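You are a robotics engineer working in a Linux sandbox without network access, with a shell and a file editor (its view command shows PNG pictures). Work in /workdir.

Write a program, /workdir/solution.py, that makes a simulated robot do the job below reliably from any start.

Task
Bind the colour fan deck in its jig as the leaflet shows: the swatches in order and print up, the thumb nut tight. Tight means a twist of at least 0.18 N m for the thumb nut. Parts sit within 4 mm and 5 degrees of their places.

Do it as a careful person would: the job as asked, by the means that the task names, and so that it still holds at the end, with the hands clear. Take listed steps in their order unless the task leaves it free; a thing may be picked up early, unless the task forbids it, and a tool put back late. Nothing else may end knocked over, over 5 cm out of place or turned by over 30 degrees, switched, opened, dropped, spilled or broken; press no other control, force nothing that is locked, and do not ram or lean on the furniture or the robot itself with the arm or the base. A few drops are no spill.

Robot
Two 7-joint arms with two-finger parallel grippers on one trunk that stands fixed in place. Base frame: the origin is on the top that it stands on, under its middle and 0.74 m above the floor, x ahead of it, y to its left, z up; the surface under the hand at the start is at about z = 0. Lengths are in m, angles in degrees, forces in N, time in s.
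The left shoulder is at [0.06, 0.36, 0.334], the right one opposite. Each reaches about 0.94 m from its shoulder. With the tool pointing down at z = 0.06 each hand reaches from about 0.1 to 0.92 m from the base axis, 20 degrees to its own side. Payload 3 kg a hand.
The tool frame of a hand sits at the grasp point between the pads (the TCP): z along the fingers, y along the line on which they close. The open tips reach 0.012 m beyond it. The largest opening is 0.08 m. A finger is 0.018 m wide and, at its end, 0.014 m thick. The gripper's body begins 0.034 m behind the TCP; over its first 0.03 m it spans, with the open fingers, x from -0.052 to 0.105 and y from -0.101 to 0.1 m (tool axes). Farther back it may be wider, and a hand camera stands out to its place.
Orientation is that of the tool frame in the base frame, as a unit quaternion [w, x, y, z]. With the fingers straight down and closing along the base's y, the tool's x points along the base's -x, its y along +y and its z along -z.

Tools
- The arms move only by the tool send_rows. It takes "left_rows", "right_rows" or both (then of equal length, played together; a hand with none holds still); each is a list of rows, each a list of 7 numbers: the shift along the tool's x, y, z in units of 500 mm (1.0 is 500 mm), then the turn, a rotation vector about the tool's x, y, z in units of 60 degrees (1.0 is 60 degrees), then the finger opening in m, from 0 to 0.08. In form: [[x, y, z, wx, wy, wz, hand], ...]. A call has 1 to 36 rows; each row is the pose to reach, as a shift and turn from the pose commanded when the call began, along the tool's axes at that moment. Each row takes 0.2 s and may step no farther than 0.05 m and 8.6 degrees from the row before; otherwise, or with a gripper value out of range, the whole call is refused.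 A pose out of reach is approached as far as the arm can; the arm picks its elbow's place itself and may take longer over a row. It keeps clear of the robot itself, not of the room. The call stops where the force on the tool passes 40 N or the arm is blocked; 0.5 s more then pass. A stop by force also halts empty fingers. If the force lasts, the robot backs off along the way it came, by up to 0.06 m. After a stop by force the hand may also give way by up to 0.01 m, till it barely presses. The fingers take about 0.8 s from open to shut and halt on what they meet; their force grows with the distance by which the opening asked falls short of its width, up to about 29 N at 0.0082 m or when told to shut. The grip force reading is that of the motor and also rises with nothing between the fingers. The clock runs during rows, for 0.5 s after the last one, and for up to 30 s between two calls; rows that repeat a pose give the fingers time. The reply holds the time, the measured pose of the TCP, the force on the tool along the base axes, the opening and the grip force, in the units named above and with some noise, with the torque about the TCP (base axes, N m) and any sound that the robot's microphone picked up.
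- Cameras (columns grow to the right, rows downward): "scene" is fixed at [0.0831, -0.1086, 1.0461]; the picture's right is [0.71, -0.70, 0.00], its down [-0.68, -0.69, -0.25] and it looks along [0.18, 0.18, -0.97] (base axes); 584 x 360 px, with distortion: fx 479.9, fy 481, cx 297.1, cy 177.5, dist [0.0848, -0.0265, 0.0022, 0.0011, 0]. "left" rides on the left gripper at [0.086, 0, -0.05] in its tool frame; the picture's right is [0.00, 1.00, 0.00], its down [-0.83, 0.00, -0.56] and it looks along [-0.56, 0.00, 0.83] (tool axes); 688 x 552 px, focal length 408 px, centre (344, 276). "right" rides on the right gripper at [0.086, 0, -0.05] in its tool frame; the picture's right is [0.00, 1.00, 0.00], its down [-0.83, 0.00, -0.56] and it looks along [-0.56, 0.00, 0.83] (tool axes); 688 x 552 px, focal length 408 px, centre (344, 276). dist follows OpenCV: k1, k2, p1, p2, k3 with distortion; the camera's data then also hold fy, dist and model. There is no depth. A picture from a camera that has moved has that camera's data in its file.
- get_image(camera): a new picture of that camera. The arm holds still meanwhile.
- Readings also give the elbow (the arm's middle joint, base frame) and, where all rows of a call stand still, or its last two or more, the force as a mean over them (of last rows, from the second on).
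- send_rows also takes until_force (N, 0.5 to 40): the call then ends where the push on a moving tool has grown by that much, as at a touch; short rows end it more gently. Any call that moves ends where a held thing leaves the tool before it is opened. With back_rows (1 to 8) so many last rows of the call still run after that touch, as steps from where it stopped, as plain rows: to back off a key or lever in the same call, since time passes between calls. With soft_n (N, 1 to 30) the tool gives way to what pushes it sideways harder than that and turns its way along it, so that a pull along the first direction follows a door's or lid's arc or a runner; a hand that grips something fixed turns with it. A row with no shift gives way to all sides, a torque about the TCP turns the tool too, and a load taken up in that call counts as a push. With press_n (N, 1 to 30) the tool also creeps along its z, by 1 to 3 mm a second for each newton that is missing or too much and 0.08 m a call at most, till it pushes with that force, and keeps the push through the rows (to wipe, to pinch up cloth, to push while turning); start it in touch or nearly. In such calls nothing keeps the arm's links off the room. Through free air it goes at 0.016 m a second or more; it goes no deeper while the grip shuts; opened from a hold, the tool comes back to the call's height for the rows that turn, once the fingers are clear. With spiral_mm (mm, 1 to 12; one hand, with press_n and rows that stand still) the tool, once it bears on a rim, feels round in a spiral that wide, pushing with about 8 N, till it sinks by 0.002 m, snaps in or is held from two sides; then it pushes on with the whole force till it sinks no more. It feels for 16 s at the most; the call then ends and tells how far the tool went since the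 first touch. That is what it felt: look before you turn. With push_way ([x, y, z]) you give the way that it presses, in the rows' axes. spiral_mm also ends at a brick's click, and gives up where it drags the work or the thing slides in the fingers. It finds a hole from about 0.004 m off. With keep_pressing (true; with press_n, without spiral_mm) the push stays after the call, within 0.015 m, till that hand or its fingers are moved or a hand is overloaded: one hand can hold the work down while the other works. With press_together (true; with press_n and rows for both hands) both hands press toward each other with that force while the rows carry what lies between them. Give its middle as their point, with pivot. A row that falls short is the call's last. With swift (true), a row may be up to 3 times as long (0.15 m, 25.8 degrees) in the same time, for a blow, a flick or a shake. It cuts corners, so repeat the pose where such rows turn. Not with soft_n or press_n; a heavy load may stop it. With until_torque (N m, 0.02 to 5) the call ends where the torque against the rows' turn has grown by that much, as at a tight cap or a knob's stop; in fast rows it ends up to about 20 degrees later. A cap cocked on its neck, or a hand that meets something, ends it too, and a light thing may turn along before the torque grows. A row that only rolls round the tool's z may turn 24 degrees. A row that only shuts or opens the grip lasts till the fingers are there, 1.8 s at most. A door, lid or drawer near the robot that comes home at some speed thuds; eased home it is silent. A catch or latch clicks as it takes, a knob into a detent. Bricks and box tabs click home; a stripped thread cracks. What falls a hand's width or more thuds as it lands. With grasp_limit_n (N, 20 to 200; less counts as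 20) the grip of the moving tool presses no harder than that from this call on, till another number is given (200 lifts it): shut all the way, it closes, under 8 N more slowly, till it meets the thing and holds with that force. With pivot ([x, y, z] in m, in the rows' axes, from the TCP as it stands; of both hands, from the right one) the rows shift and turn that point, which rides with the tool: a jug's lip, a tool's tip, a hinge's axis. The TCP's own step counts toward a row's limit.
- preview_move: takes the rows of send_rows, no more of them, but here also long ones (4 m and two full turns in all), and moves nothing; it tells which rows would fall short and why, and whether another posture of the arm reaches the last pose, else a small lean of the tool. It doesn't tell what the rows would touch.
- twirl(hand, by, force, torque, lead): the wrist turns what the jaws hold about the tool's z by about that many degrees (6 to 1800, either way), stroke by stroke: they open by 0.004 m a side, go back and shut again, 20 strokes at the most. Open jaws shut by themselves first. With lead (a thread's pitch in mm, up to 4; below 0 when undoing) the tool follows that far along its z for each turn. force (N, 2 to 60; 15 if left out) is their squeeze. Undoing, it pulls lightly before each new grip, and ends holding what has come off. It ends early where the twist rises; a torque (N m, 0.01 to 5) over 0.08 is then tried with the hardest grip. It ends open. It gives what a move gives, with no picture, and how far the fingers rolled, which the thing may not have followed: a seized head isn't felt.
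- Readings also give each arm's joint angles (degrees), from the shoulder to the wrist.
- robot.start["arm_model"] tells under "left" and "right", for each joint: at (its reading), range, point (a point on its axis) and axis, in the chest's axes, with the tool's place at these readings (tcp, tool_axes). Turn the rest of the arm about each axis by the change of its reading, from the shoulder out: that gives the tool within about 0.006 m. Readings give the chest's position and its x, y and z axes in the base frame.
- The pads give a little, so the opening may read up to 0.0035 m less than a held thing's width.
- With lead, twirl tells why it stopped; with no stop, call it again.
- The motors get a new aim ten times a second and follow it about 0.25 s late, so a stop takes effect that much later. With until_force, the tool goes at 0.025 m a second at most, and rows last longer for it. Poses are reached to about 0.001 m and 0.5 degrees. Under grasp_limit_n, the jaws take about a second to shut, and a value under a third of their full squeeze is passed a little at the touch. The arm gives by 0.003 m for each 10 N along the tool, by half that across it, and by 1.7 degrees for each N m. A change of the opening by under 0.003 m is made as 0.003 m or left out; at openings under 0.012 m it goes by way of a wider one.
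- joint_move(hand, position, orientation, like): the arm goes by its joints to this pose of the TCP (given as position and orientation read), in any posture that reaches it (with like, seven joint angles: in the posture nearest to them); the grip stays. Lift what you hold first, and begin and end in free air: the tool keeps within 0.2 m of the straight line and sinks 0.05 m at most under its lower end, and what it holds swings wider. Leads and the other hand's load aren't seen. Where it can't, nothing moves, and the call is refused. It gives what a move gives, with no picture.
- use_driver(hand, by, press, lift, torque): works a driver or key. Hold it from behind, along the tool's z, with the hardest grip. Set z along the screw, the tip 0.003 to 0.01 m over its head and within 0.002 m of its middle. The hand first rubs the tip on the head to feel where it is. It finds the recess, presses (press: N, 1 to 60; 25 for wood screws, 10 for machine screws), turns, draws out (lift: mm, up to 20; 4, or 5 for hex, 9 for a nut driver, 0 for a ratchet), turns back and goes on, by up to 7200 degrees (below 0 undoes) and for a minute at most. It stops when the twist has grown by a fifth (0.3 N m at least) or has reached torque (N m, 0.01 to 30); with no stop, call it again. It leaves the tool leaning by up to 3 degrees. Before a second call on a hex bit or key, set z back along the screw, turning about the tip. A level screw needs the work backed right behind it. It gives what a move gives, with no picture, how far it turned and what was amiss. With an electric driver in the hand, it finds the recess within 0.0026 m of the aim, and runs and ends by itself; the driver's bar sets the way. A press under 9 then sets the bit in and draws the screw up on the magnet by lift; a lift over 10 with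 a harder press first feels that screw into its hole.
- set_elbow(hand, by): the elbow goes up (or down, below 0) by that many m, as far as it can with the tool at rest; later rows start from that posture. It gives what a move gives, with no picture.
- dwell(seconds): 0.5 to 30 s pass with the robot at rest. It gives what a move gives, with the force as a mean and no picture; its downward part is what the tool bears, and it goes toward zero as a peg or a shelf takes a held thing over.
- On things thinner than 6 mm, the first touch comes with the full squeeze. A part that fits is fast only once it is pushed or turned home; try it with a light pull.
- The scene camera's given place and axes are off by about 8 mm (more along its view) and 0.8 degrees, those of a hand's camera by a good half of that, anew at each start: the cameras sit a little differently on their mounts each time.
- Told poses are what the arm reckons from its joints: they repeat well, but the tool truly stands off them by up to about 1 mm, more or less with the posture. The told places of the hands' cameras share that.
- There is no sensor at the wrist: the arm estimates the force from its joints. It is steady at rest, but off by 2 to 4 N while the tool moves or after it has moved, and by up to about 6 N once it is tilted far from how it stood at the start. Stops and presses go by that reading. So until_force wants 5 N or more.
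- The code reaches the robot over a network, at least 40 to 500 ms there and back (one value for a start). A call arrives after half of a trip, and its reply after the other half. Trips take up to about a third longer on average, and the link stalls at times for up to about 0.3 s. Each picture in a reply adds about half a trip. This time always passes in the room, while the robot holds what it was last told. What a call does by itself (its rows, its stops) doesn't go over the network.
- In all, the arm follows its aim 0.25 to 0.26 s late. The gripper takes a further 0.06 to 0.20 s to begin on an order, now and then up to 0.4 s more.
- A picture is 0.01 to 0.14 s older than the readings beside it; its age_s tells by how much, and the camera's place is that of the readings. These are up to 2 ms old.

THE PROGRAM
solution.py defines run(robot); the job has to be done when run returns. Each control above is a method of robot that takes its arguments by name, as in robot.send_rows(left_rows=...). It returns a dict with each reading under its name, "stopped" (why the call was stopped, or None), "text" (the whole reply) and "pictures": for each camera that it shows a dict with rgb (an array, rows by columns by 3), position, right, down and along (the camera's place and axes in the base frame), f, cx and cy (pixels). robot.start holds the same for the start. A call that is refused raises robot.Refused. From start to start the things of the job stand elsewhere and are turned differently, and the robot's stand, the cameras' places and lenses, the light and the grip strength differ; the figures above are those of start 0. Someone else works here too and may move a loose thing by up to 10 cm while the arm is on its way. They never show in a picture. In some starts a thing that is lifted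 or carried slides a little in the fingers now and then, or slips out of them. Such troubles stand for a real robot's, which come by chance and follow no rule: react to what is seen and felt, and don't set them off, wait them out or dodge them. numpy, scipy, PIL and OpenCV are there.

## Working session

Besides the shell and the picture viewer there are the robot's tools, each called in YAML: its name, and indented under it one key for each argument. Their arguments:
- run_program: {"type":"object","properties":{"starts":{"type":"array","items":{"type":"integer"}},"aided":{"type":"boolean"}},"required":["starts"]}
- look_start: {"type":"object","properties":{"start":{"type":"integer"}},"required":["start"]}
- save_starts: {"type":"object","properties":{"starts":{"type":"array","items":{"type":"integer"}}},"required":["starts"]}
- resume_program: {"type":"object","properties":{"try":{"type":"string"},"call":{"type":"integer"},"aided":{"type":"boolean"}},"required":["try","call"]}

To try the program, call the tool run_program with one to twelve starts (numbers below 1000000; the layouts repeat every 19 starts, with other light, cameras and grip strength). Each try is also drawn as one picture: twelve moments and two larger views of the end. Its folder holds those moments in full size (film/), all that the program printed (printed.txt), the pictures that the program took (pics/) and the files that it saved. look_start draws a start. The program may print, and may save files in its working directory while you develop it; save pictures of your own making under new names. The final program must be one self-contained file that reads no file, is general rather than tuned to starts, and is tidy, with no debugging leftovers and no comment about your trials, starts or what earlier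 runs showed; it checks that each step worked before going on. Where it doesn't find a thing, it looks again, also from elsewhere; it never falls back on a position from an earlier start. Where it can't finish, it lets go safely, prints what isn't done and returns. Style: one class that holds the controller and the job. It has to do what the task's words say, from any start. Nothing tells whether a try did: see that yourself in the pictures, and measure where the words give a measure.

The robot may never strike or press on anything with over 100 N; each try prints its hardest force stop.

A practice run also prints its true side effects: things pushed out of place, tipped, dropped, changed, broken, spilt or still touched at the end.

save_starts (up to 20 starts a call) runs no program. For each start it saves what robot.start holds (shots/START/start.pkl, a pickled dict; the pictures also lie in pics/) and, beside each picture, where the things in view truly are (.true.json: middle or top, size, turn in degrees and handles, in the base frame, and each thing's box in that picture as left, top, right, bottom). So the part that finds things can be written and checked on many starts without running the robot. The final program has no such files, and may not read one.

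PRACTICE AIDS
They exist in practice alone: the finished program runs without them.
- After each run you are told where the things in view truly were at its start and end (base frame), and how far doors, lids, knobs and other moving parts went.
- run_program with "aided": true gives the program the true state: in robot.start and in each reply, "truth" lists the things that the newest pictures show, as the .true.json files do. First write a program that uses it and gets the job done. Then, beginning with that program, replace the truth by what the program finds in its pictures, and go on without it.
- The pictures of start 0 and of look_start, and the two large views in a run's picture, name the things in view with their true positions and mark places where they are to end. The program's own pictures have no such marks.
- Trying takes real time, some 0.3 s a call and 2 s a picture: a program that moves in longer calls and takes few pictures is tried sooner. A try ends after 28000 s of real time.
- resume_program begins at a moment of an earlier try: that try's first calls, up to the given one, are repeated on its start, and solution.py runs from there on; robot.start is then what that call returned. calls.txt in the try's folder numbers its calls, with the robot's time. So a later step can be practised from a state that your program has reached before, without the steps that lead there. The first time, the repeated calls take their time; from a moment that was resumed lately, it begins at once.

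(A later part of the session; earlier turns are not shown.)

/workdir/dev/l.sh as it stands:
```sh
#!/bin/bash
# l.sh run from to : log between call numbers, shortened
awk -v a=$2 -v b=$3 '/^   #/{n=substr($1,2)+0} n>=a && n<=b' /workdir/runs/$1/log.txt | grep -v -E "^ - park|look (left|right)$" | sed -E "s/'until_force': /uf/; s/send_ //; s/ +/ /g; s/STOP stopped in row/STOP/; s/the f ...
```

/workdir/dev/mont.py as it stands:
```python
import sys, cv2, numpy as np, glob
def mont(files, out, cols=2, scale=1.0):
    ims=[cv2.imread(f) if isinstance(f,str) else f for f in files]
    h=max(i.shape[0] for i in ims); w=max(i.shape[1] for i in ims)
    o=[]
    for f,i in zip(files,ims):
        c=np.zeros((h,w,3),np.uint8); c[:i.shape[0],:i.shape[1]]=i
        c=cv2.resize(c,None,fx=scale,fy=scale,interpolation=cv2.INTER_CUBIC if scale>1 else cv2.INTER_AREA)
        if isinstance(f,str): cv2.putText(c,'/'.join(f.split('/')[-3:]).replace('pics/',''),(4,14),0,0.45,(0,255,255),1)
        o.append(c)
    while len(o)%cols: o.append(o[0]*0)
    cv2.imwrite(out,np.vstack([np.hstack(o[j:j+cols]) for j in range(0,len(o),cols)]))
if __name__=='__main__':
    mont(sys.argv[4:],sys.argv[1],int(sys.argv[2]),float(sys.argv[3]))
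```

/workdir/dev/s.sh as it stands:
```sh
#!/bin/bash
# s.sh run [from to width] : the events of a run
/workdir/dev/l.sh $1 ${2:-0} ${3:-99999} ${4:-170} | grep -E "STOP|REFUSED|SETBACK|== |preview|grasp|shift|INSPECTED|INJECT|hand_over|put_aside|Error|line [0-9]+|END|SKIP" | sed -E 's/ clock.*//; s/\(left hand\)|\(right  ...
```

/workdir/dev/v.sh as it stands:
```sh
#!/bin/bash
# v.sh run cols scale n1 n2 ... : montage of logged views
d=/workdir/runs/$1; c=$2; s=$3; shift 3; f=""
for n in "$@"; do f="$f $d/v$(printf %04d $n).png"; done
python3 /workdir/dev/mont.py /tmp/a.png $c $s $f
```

```bash
cd /workdir/dev; sed -n 1060,1592p main.py
```

```text
                             abs(along - 0.042) / 0.02 + (abs(lean) / 12 if depth > thickness else 1.5 + abs(lean) / 5),
                             yaw == 0 and -30 < lean < 15 and 0.02 < along < 0.07)
                  for along, yaw, lean, depth in by_edges
                  if part.shape == "strip" or (along > 0.055 and (lean >= 0 if yaw else lean <= 0))]
        if part.shape == "cover":
            grasps += [self.grasp(0, yaw, lean, POST_WIDTH, 0.019, abs(lean) / 15 + 0.3 * abs(np.sin(np.radians(yaw))),
                                  True, POST_LENGTH, 0.022) for yaw in range(0, 360, 30) for lean in (0, 20, -20, -40)]
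        return grasps

    @staticmethod
    @cache
    def surface(shape, step):
        """Points all over those faces of a shape that may be uppermost."""
        def square(x, y, half):
            return x - half, x + half, y - half, y + half

        if shape == "board":
            faces = [(BOARD_BOX, BOARD_TOP)] + [(rib, RIB_TOP) for rib in BOARD_RIBS]
        elif shape == "jig":
            faces = [(JIG_BOX, JIG_BASE_TOP), (JIG_BED, JIG_BED_TOP)]
            faces += [(square(x, y, 0.004), top) for x, y, top in JIG_PINS]
        else:
            box = square(0, 0, RINGS[shape][1]) if shape in RINGS else PLATE
            faces = [(box, 0), (box, -THICKNESS[shape])]
            if shape == "cover":
                faces += [(square(0, 0, POST_WIDTH / 2), z) for z in np.arange(POST_LENGTH, 0, -step)]
        points = np.concatenate([patch(box, z, *np.int32(np.diff(box)[::2] / step) + 2) for box, z in faces])
        return points[norm(points[:, :2], axis=1) < RINGS[shape][1]] if shape in RINGS else points

    def terrain(self, without=None):
        """A function that tells how high the things on the table stand at given places."""
        def cells(points):
            index = np.int32((points[..., :2] - WORKSPACE[::2] + CELL / 2) / GRAIN)
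            return tuple(np.moveaxis(np.clip(index, 0, np.subtract(heights.shape, 1)), -1, 0))

        heights = np.kron(self.clutter, np.ones((round(CELL / GRAIN),) * 2))
        things = [(thing.shape, thing.pose) for thing in [self.jig] + self.parts
                  if thing is not without and thing.pose is not None]
        for shape, pose in things + [("board", board) for board in self.boards]:
            points = carry(pose, self.surface(shape, GRAIN / 1.5))
            np.maximum.at(heights, cells(points), points[:, 2])
        return lambda points: heights[cells(points)]

    @staticmethod
    @cache
    def hand_shell(width, opening):
        """The undersides of the hand and its fingers, each with the overlap that counts as blocked."""
        def fingers(margin):
            one = np.r_[patch((-0.008 - margin, 0.008 + margin, width / 2 + 0.002, opening / 2 + 0.013 + margin),
                              FINGERTIP, 6, 6),
                        patch((-0.01 - margin, 0.01 + margin, width / 2, opening / 2 + 0.024 + margin), -0.012, 6, 8)]
            return np.r_[one, one * (1, -1, 1)]

        body = np.r_[patch((-0.02, 0.02, -0.104, 0.104), -0.031, 7, 32),
                     patch((-0.033, 0.033, -0.104, 0.104), -0.055, 11, 32),
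                     patch((-0.055, -0.03, -0.028, 0.028), -0.042, 5, 9),
                     patch((0.072, 0.108, -0.021, 0.021), -0.033, 7, 8)]
        return (body, 0.005), (fingers(0), 0.0015), (fingers(0.003), 0.08)

    def crowding(self, heights, tool, grasp):
        """A cost for how far the open hand in this pose reaches into the things around."""
        cost = 0.0
        for points, limit in self.hand_shell(grasp.width, grasp.opening):
            points = carry(tool, points)
            cost += BLOCKED * np.sqrt(max((heights(points) - points[:, 2]).max(), 0) / limit)
        return cost

    def resting(self, part, pose, heights):
        """The pose in which the part comes to rest when it is laid down level at that place."""
        level = frame((*pose[:2, 3], 0), yaw_of(pose))
        under = self.surface(part.shape, 0.004) * (1, 1, 0)
        along, across, z = linprog((BALANCE[part.shape], 0, 1), -under - (0, 0, 1), -heights(carry(level, under)),
                                   bounds=(-1, 1)).x
        pitch, roll = np.degrees(np.arctan((-along, across)))
        return level @ frame((0, 0, z), 0, pitch, roll) @ frame((0, 0, THICKNESS[part.shape]))

    def effort(self, hand, pose, grasps):
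        """For each grasp, the cost of the arm's posture with the part in this pose."""
        return self.postures(hand, [pose @ grasp.pose for grasp in grasps],
                             [self.over(pose, grasp.pose) for grasp in grasps])[1]

    def fitting_cost(self, hand, part, grasps, heights):
        """For each grasp, the cost of bringing the part to its place with it."""
        seat = self.seat(part)
        cost = self.effort(hand, seat, grasps)
        cost += [self.crowding(heights, raised(seat, 0.004) @ grasp.pose, grasp) if grasp.direct else np.inf
                 for grasp in grasps]
        return cost

    def choose_grasp(self, part, tried):
        """The best hand and grasp, and whether it serves for fitting; None where the fingers have no room."""
        heights, grasps, options = self.terrain(part), self.grasps(part), []
        face_down = part.shape == "strip" and part.pose[2, 2] < 0
        for grasp in grasps:
            if face_down:
                grasp.pose, grasp.direct = overturned(np.eye(4)) @ grasp.pose, False
            grasp.crowding = self.crowding(heights, part.pose @ grasp.pose, grasp)
        grasps = [grasp for grasp in grasps if grasp.crowding < BLOCKED and tilt_of(part.pose @ grasp.pose) > 125]
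        for hand in HANDS if grasps else ():
            cost = self.effort(hand, part.pose, grasps) + [grasp.cost + grasp.crowding for grasp in grasps]
            for tool in [tool for used, tool in tried if used == hand]:
                alike = [gap(part.pose @ grasp.pose, tool) for grasp in grasps]
                cost += [3 * (off < 0.012 and turn < 17) for off, turn in alike]
            if part.shape in RINGS:
                onward = np.array([0 if grasp.direct else np.inf for grasp in grasps])
            else:
                onward = self.fitting_cost(hand, part, grasps, heights)
            cost += np.minimum(onward + self.awkwardness(hand, part), REGRASP) + 0.3 * (self.tool(hand)[2, 3] > 0.5)
            pick = cost.argmin()
            options.append(((hand, grasps[pick], onward[pick] + self.awkwardness(hand, part) < REGRASP), -cost[pick]))
        return best_of([(None, -1e6)] + options)[0]

    def awkwardness(self, hand, part):
        """What it costs this arm to hold a ring over the post, however it is turned."""
        upright = [grasp for grasp in self.grasps(part) if grasp.lean == 0]
        return self.effort(hand, self.seat(part), upright[::3]).min() if part.shape in RINGS else 0.0

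    def free_places(self, part):
        """Poses in which the part can be laid on a board, and the cost of taking it from there."""
        heights, places, costs = self.terrain(part), [], []
        plain = sorted((grasp for grasp in self.grasps(part) if grasp.direct), key=lambda grasp: grasp.cost)[:24:2]
        onward = {hand: self.fitting_cost(hand, part, plain, heights) for hand in HANDS}
        for board, slot in product(self.boards, BOARD_SLOTS):
            if part.shape in RINGS:
                turns = [frame((0, 0, BOARD_TOP + THICKNESS[part.shape]), yaw) for yaw in (0, 180)]
            else:
                turns = [frame(yaw=yaw) @ frame((-MIDDLE, 0, SWATCH_TOP)) for yaw in (0, 180)]
            for place in board @ frame(slot) @ turns:
                under = carry(place, self.surface(part.shape, 0.004))
                if heights(under).max() < under[:, 2].min() + 0.001:
                    cost = min((self.effort(hand, place, plain) + onward[hand]).min() for hand in HANDS)
                    places.append(place)
                    costs.append(min(cost, 20) + self.crowding(heights, place @ part.grasp.pose, part.grasp))
        return places, np.array(costs)

    def choose_shift(self, part):
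        """The shift along the table that brings the part to where the fingers have room."""
        heights = self.terrain(part)
        body = self.surface(part.shape, 0.004)
        body = carry(part.pose, body + 0.1 * (body.mean(0) - body) * (0.3, 1, 0))
        body = body[heights(body) < body[:, 2] + 0.002]
        plain = [grasp for grasp in self.grasps(part) if grasp.lean == 0]
        feet = [arm["point"][0, :2] for arm in self.arm.values()]
        options = []
        for way in carry(frame(yaw=yaw_of(part.pose)), spokes(24)):
            path = body + np.arange(1, 31)[:, None, None] * 0.005 * way
            snags = np.maximum.accumulate((heights(path) > path[..., 2] + 0.002).sum(1))
            for steps in (4, 7, 10, 16, 22, 30):
                if snags[steps - 1] and steps > 4:
                    break
                shift = steps * 0.005 * way
                place = self.resting(part, frame(shift) @ part.pose, heights)
                cost = min(grasp.cost / 3 + self.crowding(heights, place @ grasp.pose, grasp) for grasp in plain)
                cost += 4 * np.sqrt(snags[steps - 1]) + steps / 10 + tilt_of(place) / 10 + self.random.uniform(0, 0.5)
                cost += 60 * max(0.24 - norm((self.middle(part) + shift)[:2] - feet, axis=1).min(), 0)
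                # A part that stands on edge is to fall on its back.
                options.append((shift, -cost - 6 * (abs(part.pose[2, 2]) < 0.45) * (part.pose[:3, 2] @ way)))
        return best_of(options)[0]

    # ---------------------------------------------------------------------- handling

    def drag(self, part):
        """Slides or tips a part that cannot be gripped toward a freer place, under the shut fingertips."""
        shift, heights = self.choose_shift(part), self.terrain(part)
        shift *= 0.05 / max(norm(shift), 0.05)
        body, shut = carry(part.pose, self.surface(part.shape, 0.002)), self.grasp(0, 0, 0, 0, 0, spare=0)
        tools, penalties = [], []
        for offset, yaw, lean in product((0,) if part.shape in RINGS else (0, -0.025, 0.025, 0.05),
                                         range(0, 360, 30), (0, -30, 15)):
            tool = downward(carry(part.pose, (BALANCE[part.shape] + offset, 0, 0)), yaw_of(part.pose) + yaw, lean)
            x, y, z = carry(inv(tool), body).T
            tools.append(tool @ frame((0, 0, z[within(x, y, (-0.008, 0.008, -0.013, 0.013))].min() - FINGERTIP)))
            penalties.append(abs(offset) / 0.012 + abs(lean) / 15 + 200 * (tools[-1] - tool)[2, 3] + max(
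                self.crowding(heights, frame(share * shift) @ tools[-1], shut) for share in (0, 0.3, 0.6, 1)))
        for hand in self.by_handiness(self.middle(part)):
            with suppress(OutOfReach):
                tool = tools[self.go_above(hand, tools, [raised(tool, 0.13 - tool[2, 3]) for tool in tools], penalties)]
                break
        else:
            raise OutOfReach(f"no arm gets at the {part.name}")
        self.set_fingers(hand, 0.0)
        if self.move(hand, raised(tool, 0.008), 0.005, until_force=8):
            self.move(hand, raised(tool, -0.004), 0.002, until_force=5)
            self.move(hand, frame(shift) @ self.aim[hand], 0.002, press_n=6, push_way=(-tool[2, :3]).tolist())
        self.aim[hand] = self.tool(hand)
        self.move(hand, raised(self.aim[hand], 0.02), 0.005)
        self.rise(hand)

    def grip(self, hand, part, grasp):
        """Comes down on the part, watching it on the way, and shuts the fingers on it."""
        self.opening[hand] = grasp.opening
        self.move(hand, self.aim[hand], rest=2)
        spread = (5, 5, 2, 0.5, 0.5, 0.01) if part.shape in RINGS else (5, 5, 3, 1.5, 1.5, 3)
        views, expected = [], part.pose
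        for clearance in (grasp.depth + 0.012, 0.0, None):
            views.append(self.look(hand))
            pose, share = self.fit(part, part.pose, views[-1:], spread, (20, 10, 5, 3))
            if len(views) > 1:
                together, agreeing = self.fit(part, part.pose, views, spread, (10, 5, 3))
                pose = together if agreeing > 0.8 * share else pose
            if share < 0.5 or gap(pose, expected)[0] > 0.008 or gap(pose, expected)[1] > 8:
                raise Setback(f"the {part.name} is no longer where it was")
            if clearance and part.shape == "strip" and not self.print_on_top(part, pose, views):
                raise Setback(f"the {part.name} lies the other way up")
            part.pose = pose
            if clearance is None:
                break
            if not clearance:
                self.settle(hand, part.pose @ grasp.pose @ frame((0, 0, -grasp.depth - 0.007)))
            goal = part.pose @ grasp.pose @ frame((0, 0, -clearance))
            if not self.move(hand, goal, 0.005, until_force=8):
                if gap(goal, self.tool(hand))[0] > min(grasp.depth / 2, 0.004):
                    raise Setback(f"something is in the way beside the {part.name}")
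                self.move(hand, raised(self.aim[hand], 0.0005))
        if gap(part.pose @ grasp.pose, views[-1].tool)[0] > 0.005:
            raise Setback(f"the {part.name} has shifted under the hand")
        self.shut_on(hand, part, grasp)

    def shut_on(self, hand, part, grasp):
        in_hand = inv(self.tool(hand)) @ part.pose
        self.set_fingers(hand, 0.0)
        if abs(self.reading[hand + "_opening"] - grasp.width) > 0.004:
            self.set_fingers(hand, grasp.opening)
            raise Setback(f"the fingers have missed the {part.name}")
        self.held[hand], part.in_hand, part.grasp = part, in_hand, grasp

    def lift(self, hand):
        """Lifts the held part to carrying height; one that hangs on the post is levelled first."""
        part = self.held[hand]
        if self.on_post(part):
            level = frame(part.pose[:3, 3], yaw_of(part.pose), 0, 180 * (part.pose[2, 2] < 0))
            self.move(hand, level @ inv(part.in_hand), 0.003)
        self.move(hand, raised(self.aim[hand], 0.02), 0.005, rest=0)
        self.move(hand, self.over(part.pose, inv(part.in_hand)), 0.02, rest=0)

    def hand_over(self, giver):
        """Passes a strip that is held by its back to the other hand, which takes it from the print side."""
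        part, taker = self.held[giver], self.other(giver)
        along = 0.068 if inv(part.in_hand)[0, 3] < MIDDLE else 0.027
        grasp, back = self.grasp(along, 0, 0, 2 * HALF_WIDTH, 0.008, spare=0.02), frame((0, 0, -0.12))
        places = [frame((x, 0, 0.32), 0, pitch, -90 if taker == "left" else 90) @ frame((-MIDDLE, 0, 0))
                  for x in (0.4, 0.48) for pitch in range(0, 360, 45)]
        offers, takes = [place @ inv(part.in_hand) for place in places], [place @ grasp.pose for place in places]
        giving, cost = self.postures(giver, offers, offers)
        taking, more = self.postures(taker, takes, [take @ back for take in takes])
        pick = np.argmin(cost + more)
        self.travel(giver, giving[pick])
        self.travel(taker, taking[pick])
        self.settle(giver, offers[pick])
        self.remeasure_in_hand(giver, self.look(giver))
        self.opening[taker] = grasp.opening
        self.settle(taker, part.pose @ grasp.pose @ frame((0, 0, -0.03)))
        seen, share = self.fit(part, part.pose, [self.look(taker)], (3, 3, 1.5, 1, 1, 2), (20, 10, 5, 3))
        part.pose = seen if share > 0.6 else part.pose
        try:
            self.move(taker, part.pose @ grasp.pose, 0.004, until_force=9)
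            self.shut_on(taker, part, grasp)
            self.let_go(giver)
        finally:
            idle = taker if self.held[taker] is None else giver
            self.move(idle, self.aim[idle] @ back, 0.01)
        return taker

    def remeasure_in_hand(self, hand, view):
        """Updates how the held part sits between the fingers."""
        part = self.held[hand]
        spread = (2, 1, 0.5, 1, 2, 0.01) if part.shape in RINGS else (2, 1, 1.5, 1, 4, 3)
        results = []
        for pitch, reach in [(0, 12)] + [(pitch, 50) for pitch in (0, 12, -12, 24, -24, 40, -40)]:
            guess = view.tool @ frame(pitch=pitch) @ part.in_hand
            pose, share = self.fit(part, guess, [view], spread, np.geomspace(reach, 3, 4).round(), view.tool)
            results.append((pose, share - abs(pitch) / 200))
            if share > 0.85:
                break
        pose, share = best_of(results)
        if share > 0.4:
            part.pose, part.in_hand = pose, inv(view.tool) @ pose
        return share > 0.4

    @staticmethod
    def pivoted(part):
        """Whether the part has tilted between the fingers by more than the wrist can make up for."""
        return tilt_of(part.grasp.pose @ part.in_hand) > 13

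    def remeasure_jig(self, views):
        """Updates where this hand finds the jig: each arm reckons its own place a little differently."""
        hand = views[0].hand
        guess = self.jig_seen_by.get(hand, self.jig.pose)
        pose, share = best_of(self.fit(self.jig, frame((*guess[:2, 3], 0), yaw_of(guess)), views, FIXED, reaches)
                              for reaches in ((6, 3), (16, 8, 4, 3)))
        if share > 0.55:
            self.jig.pose = self.jig_seen_by[hand] = pose
        return share > 0.55

    def bring_over(self, hand, places, penalties):
        """Carries the held part over the easiest of these places, and returns that one."""
        grasp = inv(self.held[hand].in_hand)
        pick = self.go_above(hand, [place @ grasp for place in places], [self.over(place, grasp) for place in places],
                             penalties)
        self.move(hand, self.aim[hand])
        return places[pick]

    def bring_to_jig(self, hand):
        """Carries the held part over its place; a ring is turned so that the camera sees the jig's label."""
        part, heights = self.held[hand], self.terrain(self.held[hand])
        places = [self.seat(part, hand) @ frame(yaw=yaw) for yaw in range(0, 360, 20 if part.shape in RINGS else 360)]
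        tools = [place @ inv(part.in_hand) for place in places]
        self.bring_over(hand, places, [tool[0, 0] + self.crowding(heights, tool, part.grasp) for tool in tools])

    def put_aside(self, hand):
        """Lays the held part down on a free place of a board, or else right below."""
        part = self.held[hand]
        places, penalties = self.free_places(part)
        try:
            if not places:
                raise OutOfReach("the boards are full")
            place = self.bring_over(hand, places, penalties)
            self.remeasure_in_hand(hand, self.look(hand))
            # A part that has tilted far in the fingers is levelled by what it is laid on.
            tool = place @ (part.grasp.pose if self.pivoted(part) else inv(part.in_hand))
        except OutOfReach:
            tool = raised(self.aim[hand], FINGERTIP - self.aim[hand][2, 3])
        if self.move(hand, raised(tool, 0.004), 0.004, until_force=12):
            self.move(hand, raised(tool, -0.001), 0.001, until_force=6)
        self.let_go(hand)
        self.rise(hand)

    def line_up(self, hand, height, aside):
        """Holds the part with its underside at that height over its place; returns the tool's seated pose."""
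        part, view = self.held[hand], self.look(hand)
        if not self.remeasure_in_hand(hand, view) or self.pivoted(part):
            raise Setback(f"the {part.name} sits askew in the fingers")
        self.remeasure_jig([view])
        seat = self.seat(part, hand)
        if part.shape in RINGS:
            seat = frame(seat[:3, 3], yaw_of(part.pose))
        seated = frame(carry(frame(yaw=yaw_of(view.tool)), aside)) @ seat @ inv(part.in_hand)
        self.settle(hand, raised(seated, height + THICKNESS[part.shape] - seat[2, 3]))
        return seated

    def lower(self, hand):
        """Takes the held part down over the post and between the pins, as far as it goes unturned."""
        part = self.held[hand]
        stack = self.seat(part)[2, 3] - THICKNESS[part.shape]
        height = (JIG_PINS[-1][2] if part.shape == "cover" else POST_TOP) + 0.003
        self.line_up(hand, height + 0.003, np.zeros(3))
        for aside in PROBES:
            seated = self.line_up(hand, height, np.r_[aside, 0] / 1000)
            start = self.aim[hand]
            # The fingertips stop just short of the stack, the nut where the thread begins.
            tips = carry(seated, [(x, 0, FINGERTIP) for x in (-0.007, 0.007)])[:, 2].min()
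            end = raised(seated, POST_TOP - THREAD_LEAD_IN - stack if part.shape == "nut"
                         else max(stack + 0.0008 - tips, 0.0))
            entered = self.move(hand, raised(start, max(-0.009, end[2, 3] - start[2, 3])), 0.001, 0,
                                until_force=10 if part.shape in RINGS else 6)
            if entered:
                self.move(hand, end, 0.003, until_force=9)
            self.remeasure_in_hand(hand, self.look(hand))
            short = part.pose[2, 3] - self.seat(part)[2, 3] - (end - seated)[2, 3]
            if short < 0.0025 and tilt_of(part.pose) < 6:
                return
            if entered and self.on_post(part):
                height = part.pose[2, 3] - THICKNESS[part.shape] + 0.003
            self.move(hand, raised(seated, height + 0.003 - stack), 0.003, rest=2)
        raise Setback(f"the {part.name} does not go down to its place")

    def twirl(self, hand, degrees, torque):
        """Turns the nut on, stroke by stroke. Returns whether its twist rose to that torque."""
        self.held[hand] = None
        self.reading = self.robot.twirl(hand=hand, by=degrees, force=20, torque=torque, lead=THREAD_PITCH)
        self.aim[hand], self.opening[hand] = self.tool(hand), self.reading[hand + "_opening"]
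        return "rose to the torque" in (self.reading["stopped"] or "")

    def centre_on(self, hand, nut):
        """Sets the open hand upright around the nut on the post."""
        view = self.look(hand)
        guess = frame((view.tool @ nut.in_hand)[:3, 3])
        nut.pose = self.fit(nut, guess, [view], (1, 1, 3, 0.3, 0.3, 0.01), (20, 10, 5, 3))[0]
        self.settle(hand, downward(nut.pose[:3, 3] + (0, 0, 0.0005), yaw_of(self.aim[hand]) + 180))
        nut.in_hand = inv(self.aim[hand]) @ nut.pose

    def tighten(self, hand):
        """Runs the nut down the thread until it bears on the collar and withstands the proof torque."""
        nut = self.held[hand]
        self.move(hand, raised(self.aim[hand], -0.002), 0.001, until_force=6)
        if tilt_of(self.aim[hand]) < 178:
            self.let_go(hand)
            self.centre_on(hand, nut)
        for _ in range(10):
            left = (nut.pose - self.seat(nut))[2, 3] * 1000
            self.twirl(hand, int(np.clip(360 * left / THREAD_PITCH, 240, 1080)), NUT_TORQUE)
            self.centre_on(hand, nut)
            if (nut.pose - self.seat(nut))[2, 3] < 0.002 and self.twirl(hand, 30, PROOF_TORQUE):
                self.twirl(hand, 40, NUT_TORQUE)
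                return
        raise Setback("the thumb nut does not get tight")

    def confirm(self, hand, part):
        """Draws the hand back and looks whether the part lies in its place."""
        self.move(hand, raised(self.aim[hand], 0.135 - self.aim[hand][2, 3]), 0.02, rest=2)
        views = [self.look(hand)]
        if part.shape == "cover":
            views.append(self.look_at(hand, self.jig.pose[:3, 3], 0.21, (0, -20, 20), (-15,)))
        part.pose, part.done = self.seat(part, hand), True
        self.remeasure_jig(views)
        spread = (1, 1, 3, 0.3, 0.3, 0.01) if part.shape in RINGS else (1.5, 1.5, 0.3, 0.5, 0.3, 3)
        part.pose, share = self.fit(part, self.seat(part, hand), views, spread, (8, 4, 3))
        part.done = share > 0.4 and self.in_place(part, hand)
        if not part.done:
            raise Setback(f"the {part.name} does not lie in its place")

    # ---------------------------------------------------------------------- the job

    def prepare(self):
        """Finds the jig and the parts, and calibrates the cameras."""
        views = []
        for shift in (0.0, 0.04, -0.04):
            views += self.survey(shift)
            self.note_places(views)
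            if self.jig.pose is not None:
                break
        else:
            raise Setback("the jig is nowhere to be seen")
        for hand in HANDS:
            self.calibrate(hand)
        self.note_places(views)
        self.find_boards()
        self.map_clutter(views)
        for part in self.parts:
            if part.shape in RINGS:
                part.pose = next(iter(self.sightings(part, views)), None)
        self.map_clutter(views)
        for yaws in ((0, -20, 20), (-70, -45), (70, 45)):
            with suppress(OutOfReach):
                if self.remeasure_jig(self.views_of(self.jig.pose[:3, 3], 0.22, [(yaws, (-15, -25))], 1)):
                    return

    def take(self, part, tried):
        """Grips the part. Returns the hand and whether the grasp serves for fitting, or None twice."""
        for _ in range(6):
            choice = self.choose_grasp(part, tried)
            if choice is None:
                break
            hand, grasp, direct = choice
            tried.append((hand, part.pose @ grasp.pose))
            with suppress(OutOfReach):
                self.go_above(hand, [part.pose @ grasp.pose], [self.over(part.pose, grasp.pose)])
                self.grip(hand, part, grasp)
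                tried.clear()
                return hand, direct
        return None, None

    def fetch(self, part, tried):
        """Takes the part and fits it, or else brings it to where it can be taken better."""
        hand, direct = self.take(part, tried) if len(tried) < 3 or self.on_post(part) else (None, None)
        if hand is None:
            tried.clear()
            return self.drag(part)
        if part.shape != "nut" or not self.on_post(part):
            self.lift(hand)
            if not direct:
                return self.put_aside(self.hand_over(hand) if part.pose[2, 2] < 0 else hand)
            self.bring_to_jig(hand)
            self.lower(hand)
        if part.shape == "nut":
            self.tighten(hand)
        else:
            self.let_go(hand)
        return self.confirm(hand, part)

    def mend_stack(self, part):
        """Refits the part below this one if it has been knocked out of its place. Returns whether it had."""
        below = self.parts[self.rank(part) - 1]
        if part.shape == "cover" or self.on_post(part):
            return False
        if not self.inspect(below, self.seat(below)) or self.in_place(below, tilt=8):
            below.pose = self.seat(below)
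            return False
        below.done = False
        self.mend_stack(below)
        self.install(below)
        return True

    def install(self, part):
        """Brings one part to its place, finding it anew after each setback."""
        tried, lost = [], part.pose is None
        for attempt in range(16):
            try:
                needs_close_look = attempt or part.shape != "strip"
                if lost or (needs_close_look and not self.inspect(part, part.pose)):
                    self.search(part)
                part.done, lost = part.shape != "nut" and self.in_place(part), False
                if not part.done and not (attempt and self.mend_stack(part)):
                    self.fetch(part, tried)
            except Setback as setback:
                if part.pose is None:
                    raise
                print(f"Trying again: {setback}.")
                self.free_hands()
                lost = True
            if part.done:
                return
        raise Setback(f"the {part.name} could not be fitted")

    def free_hands(self):
        for hand in HANDS:
            if self.held[hand]:
                with suppress(Setback):
                    self.put_aside(hand)
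            if self.opening[hand] == 0:
                self.held[hand] = None
                self.set_fingers(hand, min(self.reading[hand + "_opening"] + 0.012, 0.08))
            self.rise(hand)

    def run(self):
        try:
            self.prepare()
            for part in self.parts:
                if not part.done:
                    self.install(part)
                if part.shape == "cover":
                    self.post = (self.post + (inv(self.jig.pose) @ part.pose)[:2, 3]) / 2
            print("The fan deck is bound.")
        except (Setback, self.robot.Refused) as trouble:
            print(f"Stopped: {trouble}. Not done:", ", ".join(part.name for part in self.parts if not part.done))
        self.free_hands()
        for hand in HANDS:
            with suppress(Setback):
                self.park(hand)


def run(robot):
    FanDeckBinder(robot).run()
```

```bash
cd /workdir/dev; sed -n 785,812p main.py; ./s.sh 028_start10 | head -150
```

```text
            if len(around) < 16:
                return 0.0
            face = np.median(around, 0)
            return np.percentile(norm(inside - face, axis=1), 25) - np.percentile(norm(around - face, axis=1), 85)

        evidence = post if part.shape == "cover" else hole
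        return max(trials, key=lambda trial: sum(evidence(trial, view) for view in views))

    def blobs(self, thing, view, z, shape, box=WORKSPACE):
        """Poses and scores (up to 1) of rectangles in the thing's colour, the likeliest first."""
        rgb, valid, points = self.top_view(view, z, 0.003, box)
        evidence = (2 * ndimage.grey_closing(self.likeness(thing, rgb), 3) - 1) * valid
        while True:
            pose, score = self.match(evidence, points, 0.003,
                                     lambda x, y: 2.0 * within(x, y, shape) - within(x, y, shape, 0.011),
                                     np.hypot(shape[1], shape[3]) + 0.017, range(-90, 90, 5))
            yield pose, score
            evidence[norm(points - pose[:3, 3], axis=2) < 0.04] = -1

    def spot(self, part, view, box=WORKSPACE):
        """The likeliest rough pose of a plate in one picture, and its score."""
        shape = (NEAR_END - MIDDLE, FAR_END - MIDDLE, -HALF_WIDTH, HALF_WIDTH)
        pose, score = next(self.blobs(part, view, SWATCH_TOP, shape, box))
        return pose @ frame((-MIDDLE, 0, 0)), score

    def spot_jig(self, view):
        """Poses, with scores, of the dark boards that have the jig's screws and label."""
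        def fittings(x, y):
== install back cover call 68
 INSPECTED back cover [161.9 -268.4 9.6 | 33.1 -11.3 -7.7] view 77
 grasp ('left', '[0.0 0.0 51.7 | 30.0 20.0 180.0]', 'crowd 0.0', 'direct')
 #81 preview left hand would fall short: row 2 (row 2: the arm would meet the robot's body; short by 0.046 m and 0.0 degrees; no clear posture reaches the last pose from 
 grasp ('left', '[0.0 0.0 51.7 | -0.0 20.0 180.0]', 'crowd 0.0', 'direct')
 #85 preview left hand would fall short: row 2 (row 2: the arm would meet the robot's body; short by 0.044 m and 0.0 degrees; no clear posture reaches the last pose from 
 grasp ('left', '[85.0 0.0 5.0 | -0.0 0.0 180.0]', 'crowd 0.0', 'REGRASP')
 - put_aside left call 98
 #105 165s l {uf6} at [428.4 85.1 26.5] F [-2.3, 0.4, -1.2] STOP 4 : FORCE
 INSPECTED back cover [348.1 52.9 17.9 | 22.0 0.0 0.0] view 116
 grasp ('left', '[0.0 0.0 50.0 | 180.0 0.0 180.0]', 'crowd 0.0', 'direct')
INJECT drop back cover [330.9 -0.3 111.6 | -35.6 -0.3 -0.2]
 INSPECTED back cover [326.0 -0.3 9.0 | -36.1 2.4 1.2] view 145
 grasp ('left', '[0.0 0.0 50.0 | 180.0 0.0 180.0]', 'crowd 0.0', 'direct')
== install purple call 173
 grasp ('left', '[42.0 0.0 5.0 | 180.0 0.0 180.0]', 'crowd 0.0', 'direct')
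== install blue call 198
 grasp ('left', '[68.0 0.0 6.0 | 180.0 -10.0 180.0]', 'crowd 0.0', 'direct')
INJECT flip
 - hand_over left call 212
 - put_aside right call 225
 INSPECTED blue [436.2 89.4 13.9 | -155.3 -0.0 180.0] view 246
 INSPECTED purple [287.8 -129.7 27.1 | 0.1 0.3 -0.9] view 255
 grasp ('left', '[42.0 -0.0 -9.0 | 0.0 0.0 -0.0]', 'crowd 0.0', 'REGRASP')
 - hand_over left call 267
 - put_aside right call 279
 INSPECTED blue [349.5 49.7 17.8 | 24.6 0.0 0.0] view 296
 INSPECTED purple [287.9 -129.9 27.2 | 0.2 0.2 -1.5] view 305
 grasp ('left', '[42.0 0.0 5.0 | 180.0 0.0 180.0]', 'crowd 0.0', 'direct')
== install teal call 330
 grasp ('right', '[42.0 0.0 5.0 | 180.0 0.0 180.0]', 'crowd 0.0', 'direct')
INJECT drop teal [235.5 -30.4 112.3 | 0.3 0.4 -0.0]
 INSPECTED teal [239.7 -57.9 12.8 | 25.1 0.2 26.2] view 363
 INSPECTED blue [288.1 -129.3 30.5 | -0.1 0.1 -1.0] view 369
 grasp None
 shift [-27. -23. 0.] of [239.5 -58.0 12.3 | 25.1 0.1 25.1]
 #374 589s l {uf5} at [282.9 -37.1 28.1] F [-0.5, -0.2, 2.1] STOP 6 : FORCE
 INSPECTED teal [228.8 -66.9 10.8 | 24.9 0.1 21.6] view 383
 INSPECTED blue [287.9 -129.3 30.5 | -0.1 0.1 -1.0] view 389
 grasp None
 shift [-11. -16. 0.] of [228.8 -67.0 11.4 | 25.0 0.3 22.1]
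 #394 625s l {uf5} at [272.8 -47.1 26.9] F [-1.4, -1.6, 0.9] STOP 7 : FORCE
 INSPECTED teal [224.1 -76.4 4.0 | 25.1 0.0 0.0] view 403
 INSPECTED blue [288.1 -129.4 30.8 | -0.1 0.2 -1.0] view 409
 grasp ('left', '[-4.0 0.0 10.3 | -0.0 -20.0 180.0]', 'crowd 0.0', 'REGRASP')
 #417 661s l {uf8} at [220.2 -78.8 16.7] F [0.5, -0.9, 1.5] STOP 4 : FORCE
SETBACK in grip something is in the way beside the teal
 INSPECTED teal [224.1 -76.4 3.9 | 25.1 0.0 -0.0] view 427
 INSPECTED blue [288.0 -129.3 30.1 | -0.1 -0.1 -0.8] view 433
 grasp ('left', '[-4.0 0.0 10.3 | -0.0 -20.0 180.0]', 'crowd 1.8', 'REGRASP')
 #441 696s l {uf8} at [218.8 -79. 16.3] F [-0.8, 1.4, 1.7] STOP 4 : FORCE
SETBACK in grip something is in the way beside the teal
 INSPECTED teal [224.2 -76.5 4.3 | 25.0 0.0 -0.0] view 451
 INSPECTED blue [288.1 -129.3 30.9 | -0.1 0.3 -0.9] view 457
 grasp ('left', '[-4.0 0.0 9.6 | 180.0 10.0 180.0]', 'crowd 3.3', 'REGRASP')
 #465 728s l {uf8} at [220. -78.3 16.7] F [-3.1, 0.2, -1.5] STOP 4 : FORCE
SETBACK in grip something is in the way beside the teal
 INSPECTED teal [224.1 -76.4 3.9 | 25.0 0.0 0.0] view 475
 INSPECTED blue [288.1 -129.2 30.6 | -0.1 0.2 -1.1] view 481
 shift [-18. -9. 0.] of [224.0 -76.7 5.8 | 25.2 0.5 -0.2]
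 #486 761s l {uf5} at [266.9 -57.5 16.4] F [-2.2, 1.0, 0.1] STOP 7 : FORCE
 INSPECTED teal [207.1 -85.0 3.8 | 25.1 -0.0 0.0] view 495
 INSPECTED blue [288.1 -129.5 30.4 | -0.1 0.0 -0.9] view 501
 grasp ('left', '[-4.0 0.0 8.6 | 180.0 0.0 180.0]', 'crowd 0.0', 'REGRASP')
 #509 793s l {uf8} at [203.5 -86.8 12.6] F [-0.8, 0.9, 1.2] STOP 4 : FORCE
 - put_aside left call 514
 INSPECTED teal [348.6 48.7 17.9 | 24.8 0.0 0.0] view 531
 INSPECTED blue [287.8 -129.4 31.0 | -0.1 0.3 -1.0] view 540
 grasp ('left', '[42.0 0.0 5.0 | 180.0 0.0 180.0]', 'crowd 0.0', 'direct')
== install green call 565
 grasp ('left', '[42.0 0.0 5.0 | 180.0 0.0 180.0]', 'crowd 0.0', 'direct')
INJECT drop green [358.3 -298.6 123.8 | -37.8 6.6 -11.0]
 INSPECTED green [366.2 -285.0 21.2 | -46.8 1.5 1.6] view 594
 INSPECTED teal [288.1 -130.5 34.6 | 0.0 0.1 -1.2] view 603
 grasp ('left', '[51.0 0.0 6.0 | 180.0 10.0 180.0]', 'crowd 0.0', 'direct')
== install yellow call 628
 grasp ('left', '[42.0 0.0 5.0 | 180.0 0.0 180.0]', 'crowd 0.0', 'direct')
== install orange call 653
 grasp ('right', '[42.0 0.0 5.0 | 180.0 0.0 180.0]', 'crowd 0.0', 'direct')
INJECT drop orange [284.8 92.1 111.7 | -1.8 -0.0 -0.2]
 INSPECTED orange [287.8 111.0 21.1 | -13.4 2.8 -2.2] view 683
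 INSPECTED yellow [289.1 -130.3 38.8 | -0.2 -2.1 -0.7] view 692
 grasp ('left', '[51.0 0.0 5.0 | 180.0 0.0 180.0]', 'crowd 0.7', 'direct')
== install red call 717
 grasp ('left', '[42.0 0.0 5.0 | 180.0 0.0 180.0]', 'crowd 0.0', 'direct')
== install pink call 746
 grasp ('right', '[42.0 0.0 5.0 | 180.0 0.0 180.0]', 'crowd 0.0', 'direct')
INJECT drop pink [210.3 9.5 112.0 | -13.3 0.3 0.1]
 INSPECTED pink [220.0 16.9 19.0 | -31.0 0.2 -2.8] view 778
 INSPECTED red [288.5 -129.7 49.7 | -0.5 0.2 0.0] view 784
 grasp ('left', '[27.0 0.0 8.6 | 180.0 0.0 180.0]', 'crowd 0.3', 'direct')
== install front cover call 809
 grasp ('left', '[68.0 0.0 5.0 | 180.0 0.0 180.0]', 'crowd 0.0', 'direct')
INJECT drop front cover [345.8 -210.4 112.4 | 74.9 -1.5 -2.9]
 INSPECTED front cover [516.1 -230.3 19.0 | -87.7 -3.5 -173.5] view 838
 INSPECTED pink [287.7 -130.2 53.5 | 0.3 -0.5 -0.5] view 847
 grasp None
 shift [ -4. -20. 0.] of [516.1 -230.3 19.0 | -87.7 -3.5 -173.5]
 #855 1311s r {uf8} at [ 513.7 -277.5 55.4] F [-1.5, -3.3, 0.9] STOP 17 : FORCE
 INSPECTED front cover False view 863
 INSPECTED front cover False view 875
 INSPECTED front cover False view 883
 INSPECTED front cover [515.2 -230.0 26.2 | -86.7 1.3 21.4] view 913
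 INSPECTED pink [287.5 -130.3 53.6 | 0.3 -0.5 -0.5] view 922
 grasp None
 shift [ -9. -18. 0.] of [515.2 -230.0 26.2 | -86.7 1.3 21.4]
 #929 1423s r {uf8} at [ 513.1 -252.4 55.8] F [2.8, -2.8, 1.4] STOP 17 : FORCE
 INSPECTED front cover False view 937
 INSPECTED front cover False view 949
 INSPECTED front cover False view 957
 INSPECTED front cover False view 988
 INSPECTED front cover False view 998
 INSPECTED front cover False view 1005
SETBACK in survey the right arm does not reach
 INSPECTED front cover False view 1024
 INSPECTED front cover False view 1032
 #1058 1610s joint r at [ 617.3 -301.9 276.3] F [-1.8, -4.2, 5.9] STOP stopped : the force on the tool passed its limit at 55 N (the readings ar
SETBACK in inspect the right arm was stopped on its way
 INSPECTED front cover False view 1072
 INSPECTED front cover False view 1080
 INSPECTED front cover False view 1112
 INSPECTED front cover False view 1122
 INSPECTED front cover False view 1130
SETBACK in survey the right arm does not reach
 INSPECTED front cover False view 1149
 INSPECTED front cover False view 1157
 INSPECTED front cover False view 1190
 INSPECTED front cover False view 1202
 INSPECTED front cover [671.8 84.6 6.5 | 47.5 27.5 -12.8] view 1211
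 INSPECTED pink [287.6 -130.3 53.9 | 0.4 -0.4 -0.3] view 1220
 grasp None
 shift [-11. -49. 0.] of [671.8 84.6 6.5 | 47.5 27.5 -12.8]
SETBACK in drag no arm gets at the front cover
SETBACK in inspect neither camera gets a view
 INSPECTED front cover False view 1256
 INSPECTED front cover False view 1265
 INSPECTED front cover False view 1271
SETBACK in survey the right arm does not reach
SETBACK in inspect neither camera gets a view
 INSPECTED front cover False view 1305
 INSPECTED front cover False view 1311
 INSPECTED front cover False view 1321
SETBACK in survey the right arm does not reach
SETBACK in inspect neither camera gets a view
 INSPECTED front cover False view 1358
 INSPECTED front cover False view 1364
 INSPECTED front cover False view 1374
SETBACK in survey the right arm does not reach
SETBACK in inspect neither camera gets a view
 INSPECTED front cover False view 1412
```

```bash
cd /workdir/dev; ./l.sh 028_start10 826 860; ls /workdir/runs/028_start10 | grep -E "v08[2-6].*png|state"; ./s.sh 028_start10 1412 | tail -60
```

```text
 #826 1257s l at [ 363.7 -144.6 118.9] F [-1.2, 0.9, 0.9] op 0.0522 g 0 
Trying again: dropped.
 - search front cover call 826
 #827 1259s joint l at [ 362.8 -159. 302.6] F [-1.3, -1.9, 0.7] op 0.0522 g 0 
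 #828 1261s l at [ 362.8 -159.1 302.5] F [-1.4, -1.9, 0.8] op 0.0800 g 0 
 fit front cover v[829] [516.7 -235.3 18.0 | -86.9 0.0 -0.0] share 0.37 moved 3.9 mm 1.9 deg T [ 170.4 -109.8 -43. ]
 - inspect front cover call 829
 #830 1264s joint l at [565.3 159.4 605.7] F [-1.1, 0.8, 3.2] op 0.0800 g 0 
 #831 1266s joint l at [363.7 470. 834.5] F [-0.7, 0.2, 0.7] op 0.0800 g 0 
 #832 1269s joint r at [ 549.6 -368.2 590.4] F [-0.2, -3.2, 2.0] op 0.0522 g 0 
 #833 1271s joint r at [ 510.9 -276.4 172.2] F [0.7, -3.0, 0.2] op 0.0522 g 0 
 POSTURE differs [-9. -0. 9. 0. -1. -0. 1.] [ 8. 2. 1. 143. 6. 39. 47.]
 #834 1272s r at [ 510.9 -276.6 172.3] F [0.8, -3.0, 0.1] op 0.0800 g 0 
 #836 1275s joint r at [ 511.3 -290.8 172.5] F [0.8, -3.2, 1.2] op 0.0800 g 0 
 POSTURE differs [-13. -0. 13. 0. -0. 0. 0.] [ 11. 2. -2. 142. -4. 40. -29.]
 #837 1276s r at [ 511.3 -290.6 172.5] F [0.9, -3.2, 1.2] op 0.0800 g 0 
 fit front cover v[835, 838] [515.6 -230.1 23.0 | -87.7 -3.5 6.5] share 0.50 moved 5.1 mm 7.7 deg T [ 168.8 -104.6 -35.1]
 fit front cover v[835, 838] [528.0 -208.8 102.5 | -88.3 -0.4 59.9] share 0.31 moved 7.7 mm 21.9 deg T [182.1 -83.3 42.8]
 INSPECTED front cover [516.1 -230.3 19.0 | -87.7 -3.5 -173.5] view 838
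 - inspect pink call 838
 #839 1280s joint r at [ 587.8 -413. 523.1] F [2.3, -3.2, 0.3] op 0.0800 g 0 
 #840 1282s joint r at [ 362.1 -469.5 834.1] F [0.3, -2.1, -0.8] op 0.0800 g 0 
 #841 1284s joint l at [584. 163.9 545.2] F [-0.8, -1.1, 0.0] op 0.0800 g 0 
 #842 1286s joint l at [ 326.2 -122.1 185.4] F [-1.4, -0.1, 0.4] op 0.0800 g 0 
 #843 1288s l at [ 327.3 -122.4 185.5] F [-1.1, -0.7, 0.8] op 0.0800 g 0 
 #845 1290s joint l at [ 326.8 -137.6 185.7] F [0.1, -1.0, 1.9] op 0.0800 g 0 
 #846 1292s l at [ 326.7 -137.7 185.6] F [0.2, -0.8, 1.8] op 0.0800 g 0 
 fit pink v[844, 847] [278.2 -130.1 48.4 | 9.2 19.6 25.0] share 0.35 moved 34.8 mm 31.7 deg T [-12.3 6.8 -21.3]
 fit pink v[844, 847] [287.7 -130.2 53.5 | 0.3 -0.5 -0.5] share 0.88 moved 3.2 mm 4.9 deg T [ 1.2 -1. -0.1]
 INSPECTED pink [287.7 -130.2 53.5 | 0.3 -0.5 -0.5] view 847
 grasp None
 - drag front cover call 847
 shift [ -4. -20. 0.] of [516.1 -230.3 19.0 | -87.7 -3.5 -173.5]
 #848 1296s joint l at [588.8 151.1 547.9] F [-1.0, -0.8, 1.0] op 0.0800 g 0 
 #849 1298s joint l at [363.3 469.7 834.7] F [0.6, -0.8, 1.5] op 0.0800 g 0 
 #850 1301s joint r at [ 567. -270.5 546.3] F [1.0, -3.4, -0.9] op 0.0800 g 0 
 #851 1303s joint r at [ 604.1 -261.6 313.4] F [1.8, -2.0, 0.6] op 0.0800 g 0 
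 #852 1305s joint r at [ 513.3 -278.2 130.2] F [-0.3, -2.7, 0.6] op 0.0800 g 0 
 #854 1307s r at [ 513.5 -278.1 130.2] F [-0.2, -2.9, 0.5] op 0.0000 g 28 
 #855 1311s r {uf8} at [ 513.7 -277.5 55.4] F [-1.5, -3.3, 0.9] op 0.0000 g 28 STOP 17 (right hand): FORCE
 #856 1313s r at [ 513.1 -278. 76.1] F [0.6, -1.0, 0.0] op 0.0000 g 28 
 #857 1314s r at [ 513.1 -277.7 113.2] F [1.5, -1.0, -1.1] op 0.0000 g 27 
 - inspect front cover call 857
 #858 1316s joint r at [ 510.2 -270.8 176.3] F [1.0, -3.8, 0.9] op 0.0000 g 27 
 #859 1318s r at [ 510.3 -270.8 176.4] F [1.0, -3.7, 0.8] op 0.0800 g 0 
state0068.bin
state0136.bin
state0173.bin
state0198.bin
state0330.bin
state0351.bin
state0565.bin
state0582.bin
state0628.bin
state0653.bin
state0674.bin
state0717.bin
state0746.bin
state0766.bin
state0809.bin
state0826.bin
state1673.bin
state1722.bin
state1762.bin
state1791.bin
v0829.png
v0835.png
v0838.png
v0844.png
v0847.png
v0860.png
v0863.png
v0866.png
SETBACK in inspect neither camera gets a view
 INSPECTED front cover False view 1464
 INSPECTED front cover False view 1470
 INSPECTED front cover False view 1480
SETBACK in survey the right arm does not reach
SETBACK in inspect neither camera gets a view
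 INSPECTED front cover False view 1516
 INSPECTED front cover False view 1522
 INSPECTED front cover False view 1532
SETBACK in survey the right arm does not reach
SETBACK in inspect neither camera gets a view
 INSPECTED front cover False view 1568
 INSPECTED front cover False view 1574
 INSPECTED front cover False view 1584
SETBACK in survey the right arm does not reach
SETBACK in inspect neither camera gets a view
 INSPECTED front cover False view 1621
 INSPECTED front cover False view 1627
 INSPECTED front cover [552.0 -28.6 111.9 | 103.5 28.9 -32.3] view 1637
 INSPECTED pink [287.6 -130.1 53.6 | 0.3 -0.4 -0.4] view 1644
 grasp None
 shift [-146. -35. 0.] of [552.0 -28.6 111.9 | 103.5 28.9 -32.3]
 #1649 2480s l {uf5} at [533.3 34. 94.1] F [-1.1, 0.8, 2.8] STOP 7 : FORCE
 INSPECTED front cover False view 1658
 INSPECTED front cover [517.5 46.6 6.8 | 4.4 1.6 -178.2] view 1667
 INSPECTED pink [287.6 -130.2 53.4 | 0.3 -0.5 -0.4] view 1673
 grasp None
 shift [-62. 91. 0.] of [517.5 46.6 6.8 | 4.4 1.6 -178.2]
SETBACK in drag no arm gets at the front cover
SETBACK in install the front cover could not be fitted
SKIP front cover
== install spacer collar call 1673
 INSPECTED spacer collar [453.0 -151.3 9.0 | -0.0 0.4 -0.3] view 1682
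 grasp None
 shift [-14. -14. 0.] of [453.0 -151.3 9.0 | -0.0 0.4 -0.3]
 #1687 2545s r {uf5} at [ 452.8 -151.6 21.5] F [2.1, -3.4, 2.2] STOP 6 : FORCE
 INSPECTED spacer collar [439.3 -165.6 8.9 | -0.0 0.0 -0.3] view 1696
 INSPECTED pink [287.5 -129.6 53.3 | -0.0 -0.6 -0.2] view 1705
 grasp ('left', '[0.0 0.0 4.5 | -165.0 0.0 -180.0]', 'crowd 0.0', 'direct')
INJECT drop spacer collar [335.2 -139.7 121.1 | -32.0 -4.4 16.6]
 INSPECTED spacer collar [345.1 -277.5 14.1 | 0.0 -0.4 -0.0] view 1731
 INSPECTED pink [287.6 -129.6 53.4 | -0.0 -0.5 0.0] view 1737
 grasp ('left', '[0.0 0.0 4.5 | 180.0 0.0 180.0]', 'crowd 1.2', 'direct')
== install thumb nut call 1762
 INSPECTED thumb nut [555.8 -407.8 13.1 | -0.0 -1.5 0.3] view 1772
 grasp ('right', '[0.0 0.0 0.5 | -90.0 0.0 180.0]', 'crowd 0.0', 'direct')
INJECT drop thumb nut [384.4 -231.4 117.7 | -38.7 5.1 4.8]
 INSPECTED thumb nut [392.7 -188.5 12.3 | 0.0 -0.3 -0.5] view 1803
 File "solution.py", line 1738, in run
 File "solution.py", line 1579, in run
 File "solution.py", line 1777, in _i
 File "solution.py", line 1658, in new
 File "solution.py", line 1552, in install
 File "solution.py", line 1535, in mend_stack
 File "solution.py", line 1022, in seat
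 File "solution.py", line 1027, in rank
ValueError: 'front cover' is not in list
 File "solution.py", line 1027, in rank
ValueError: 'front cover' is not in list
END calls 1803
```

```bash
cd /workdir/dev; ./v.sh 028_start10 2 1.0 829 835 844 847
```

```text
(no output)
```

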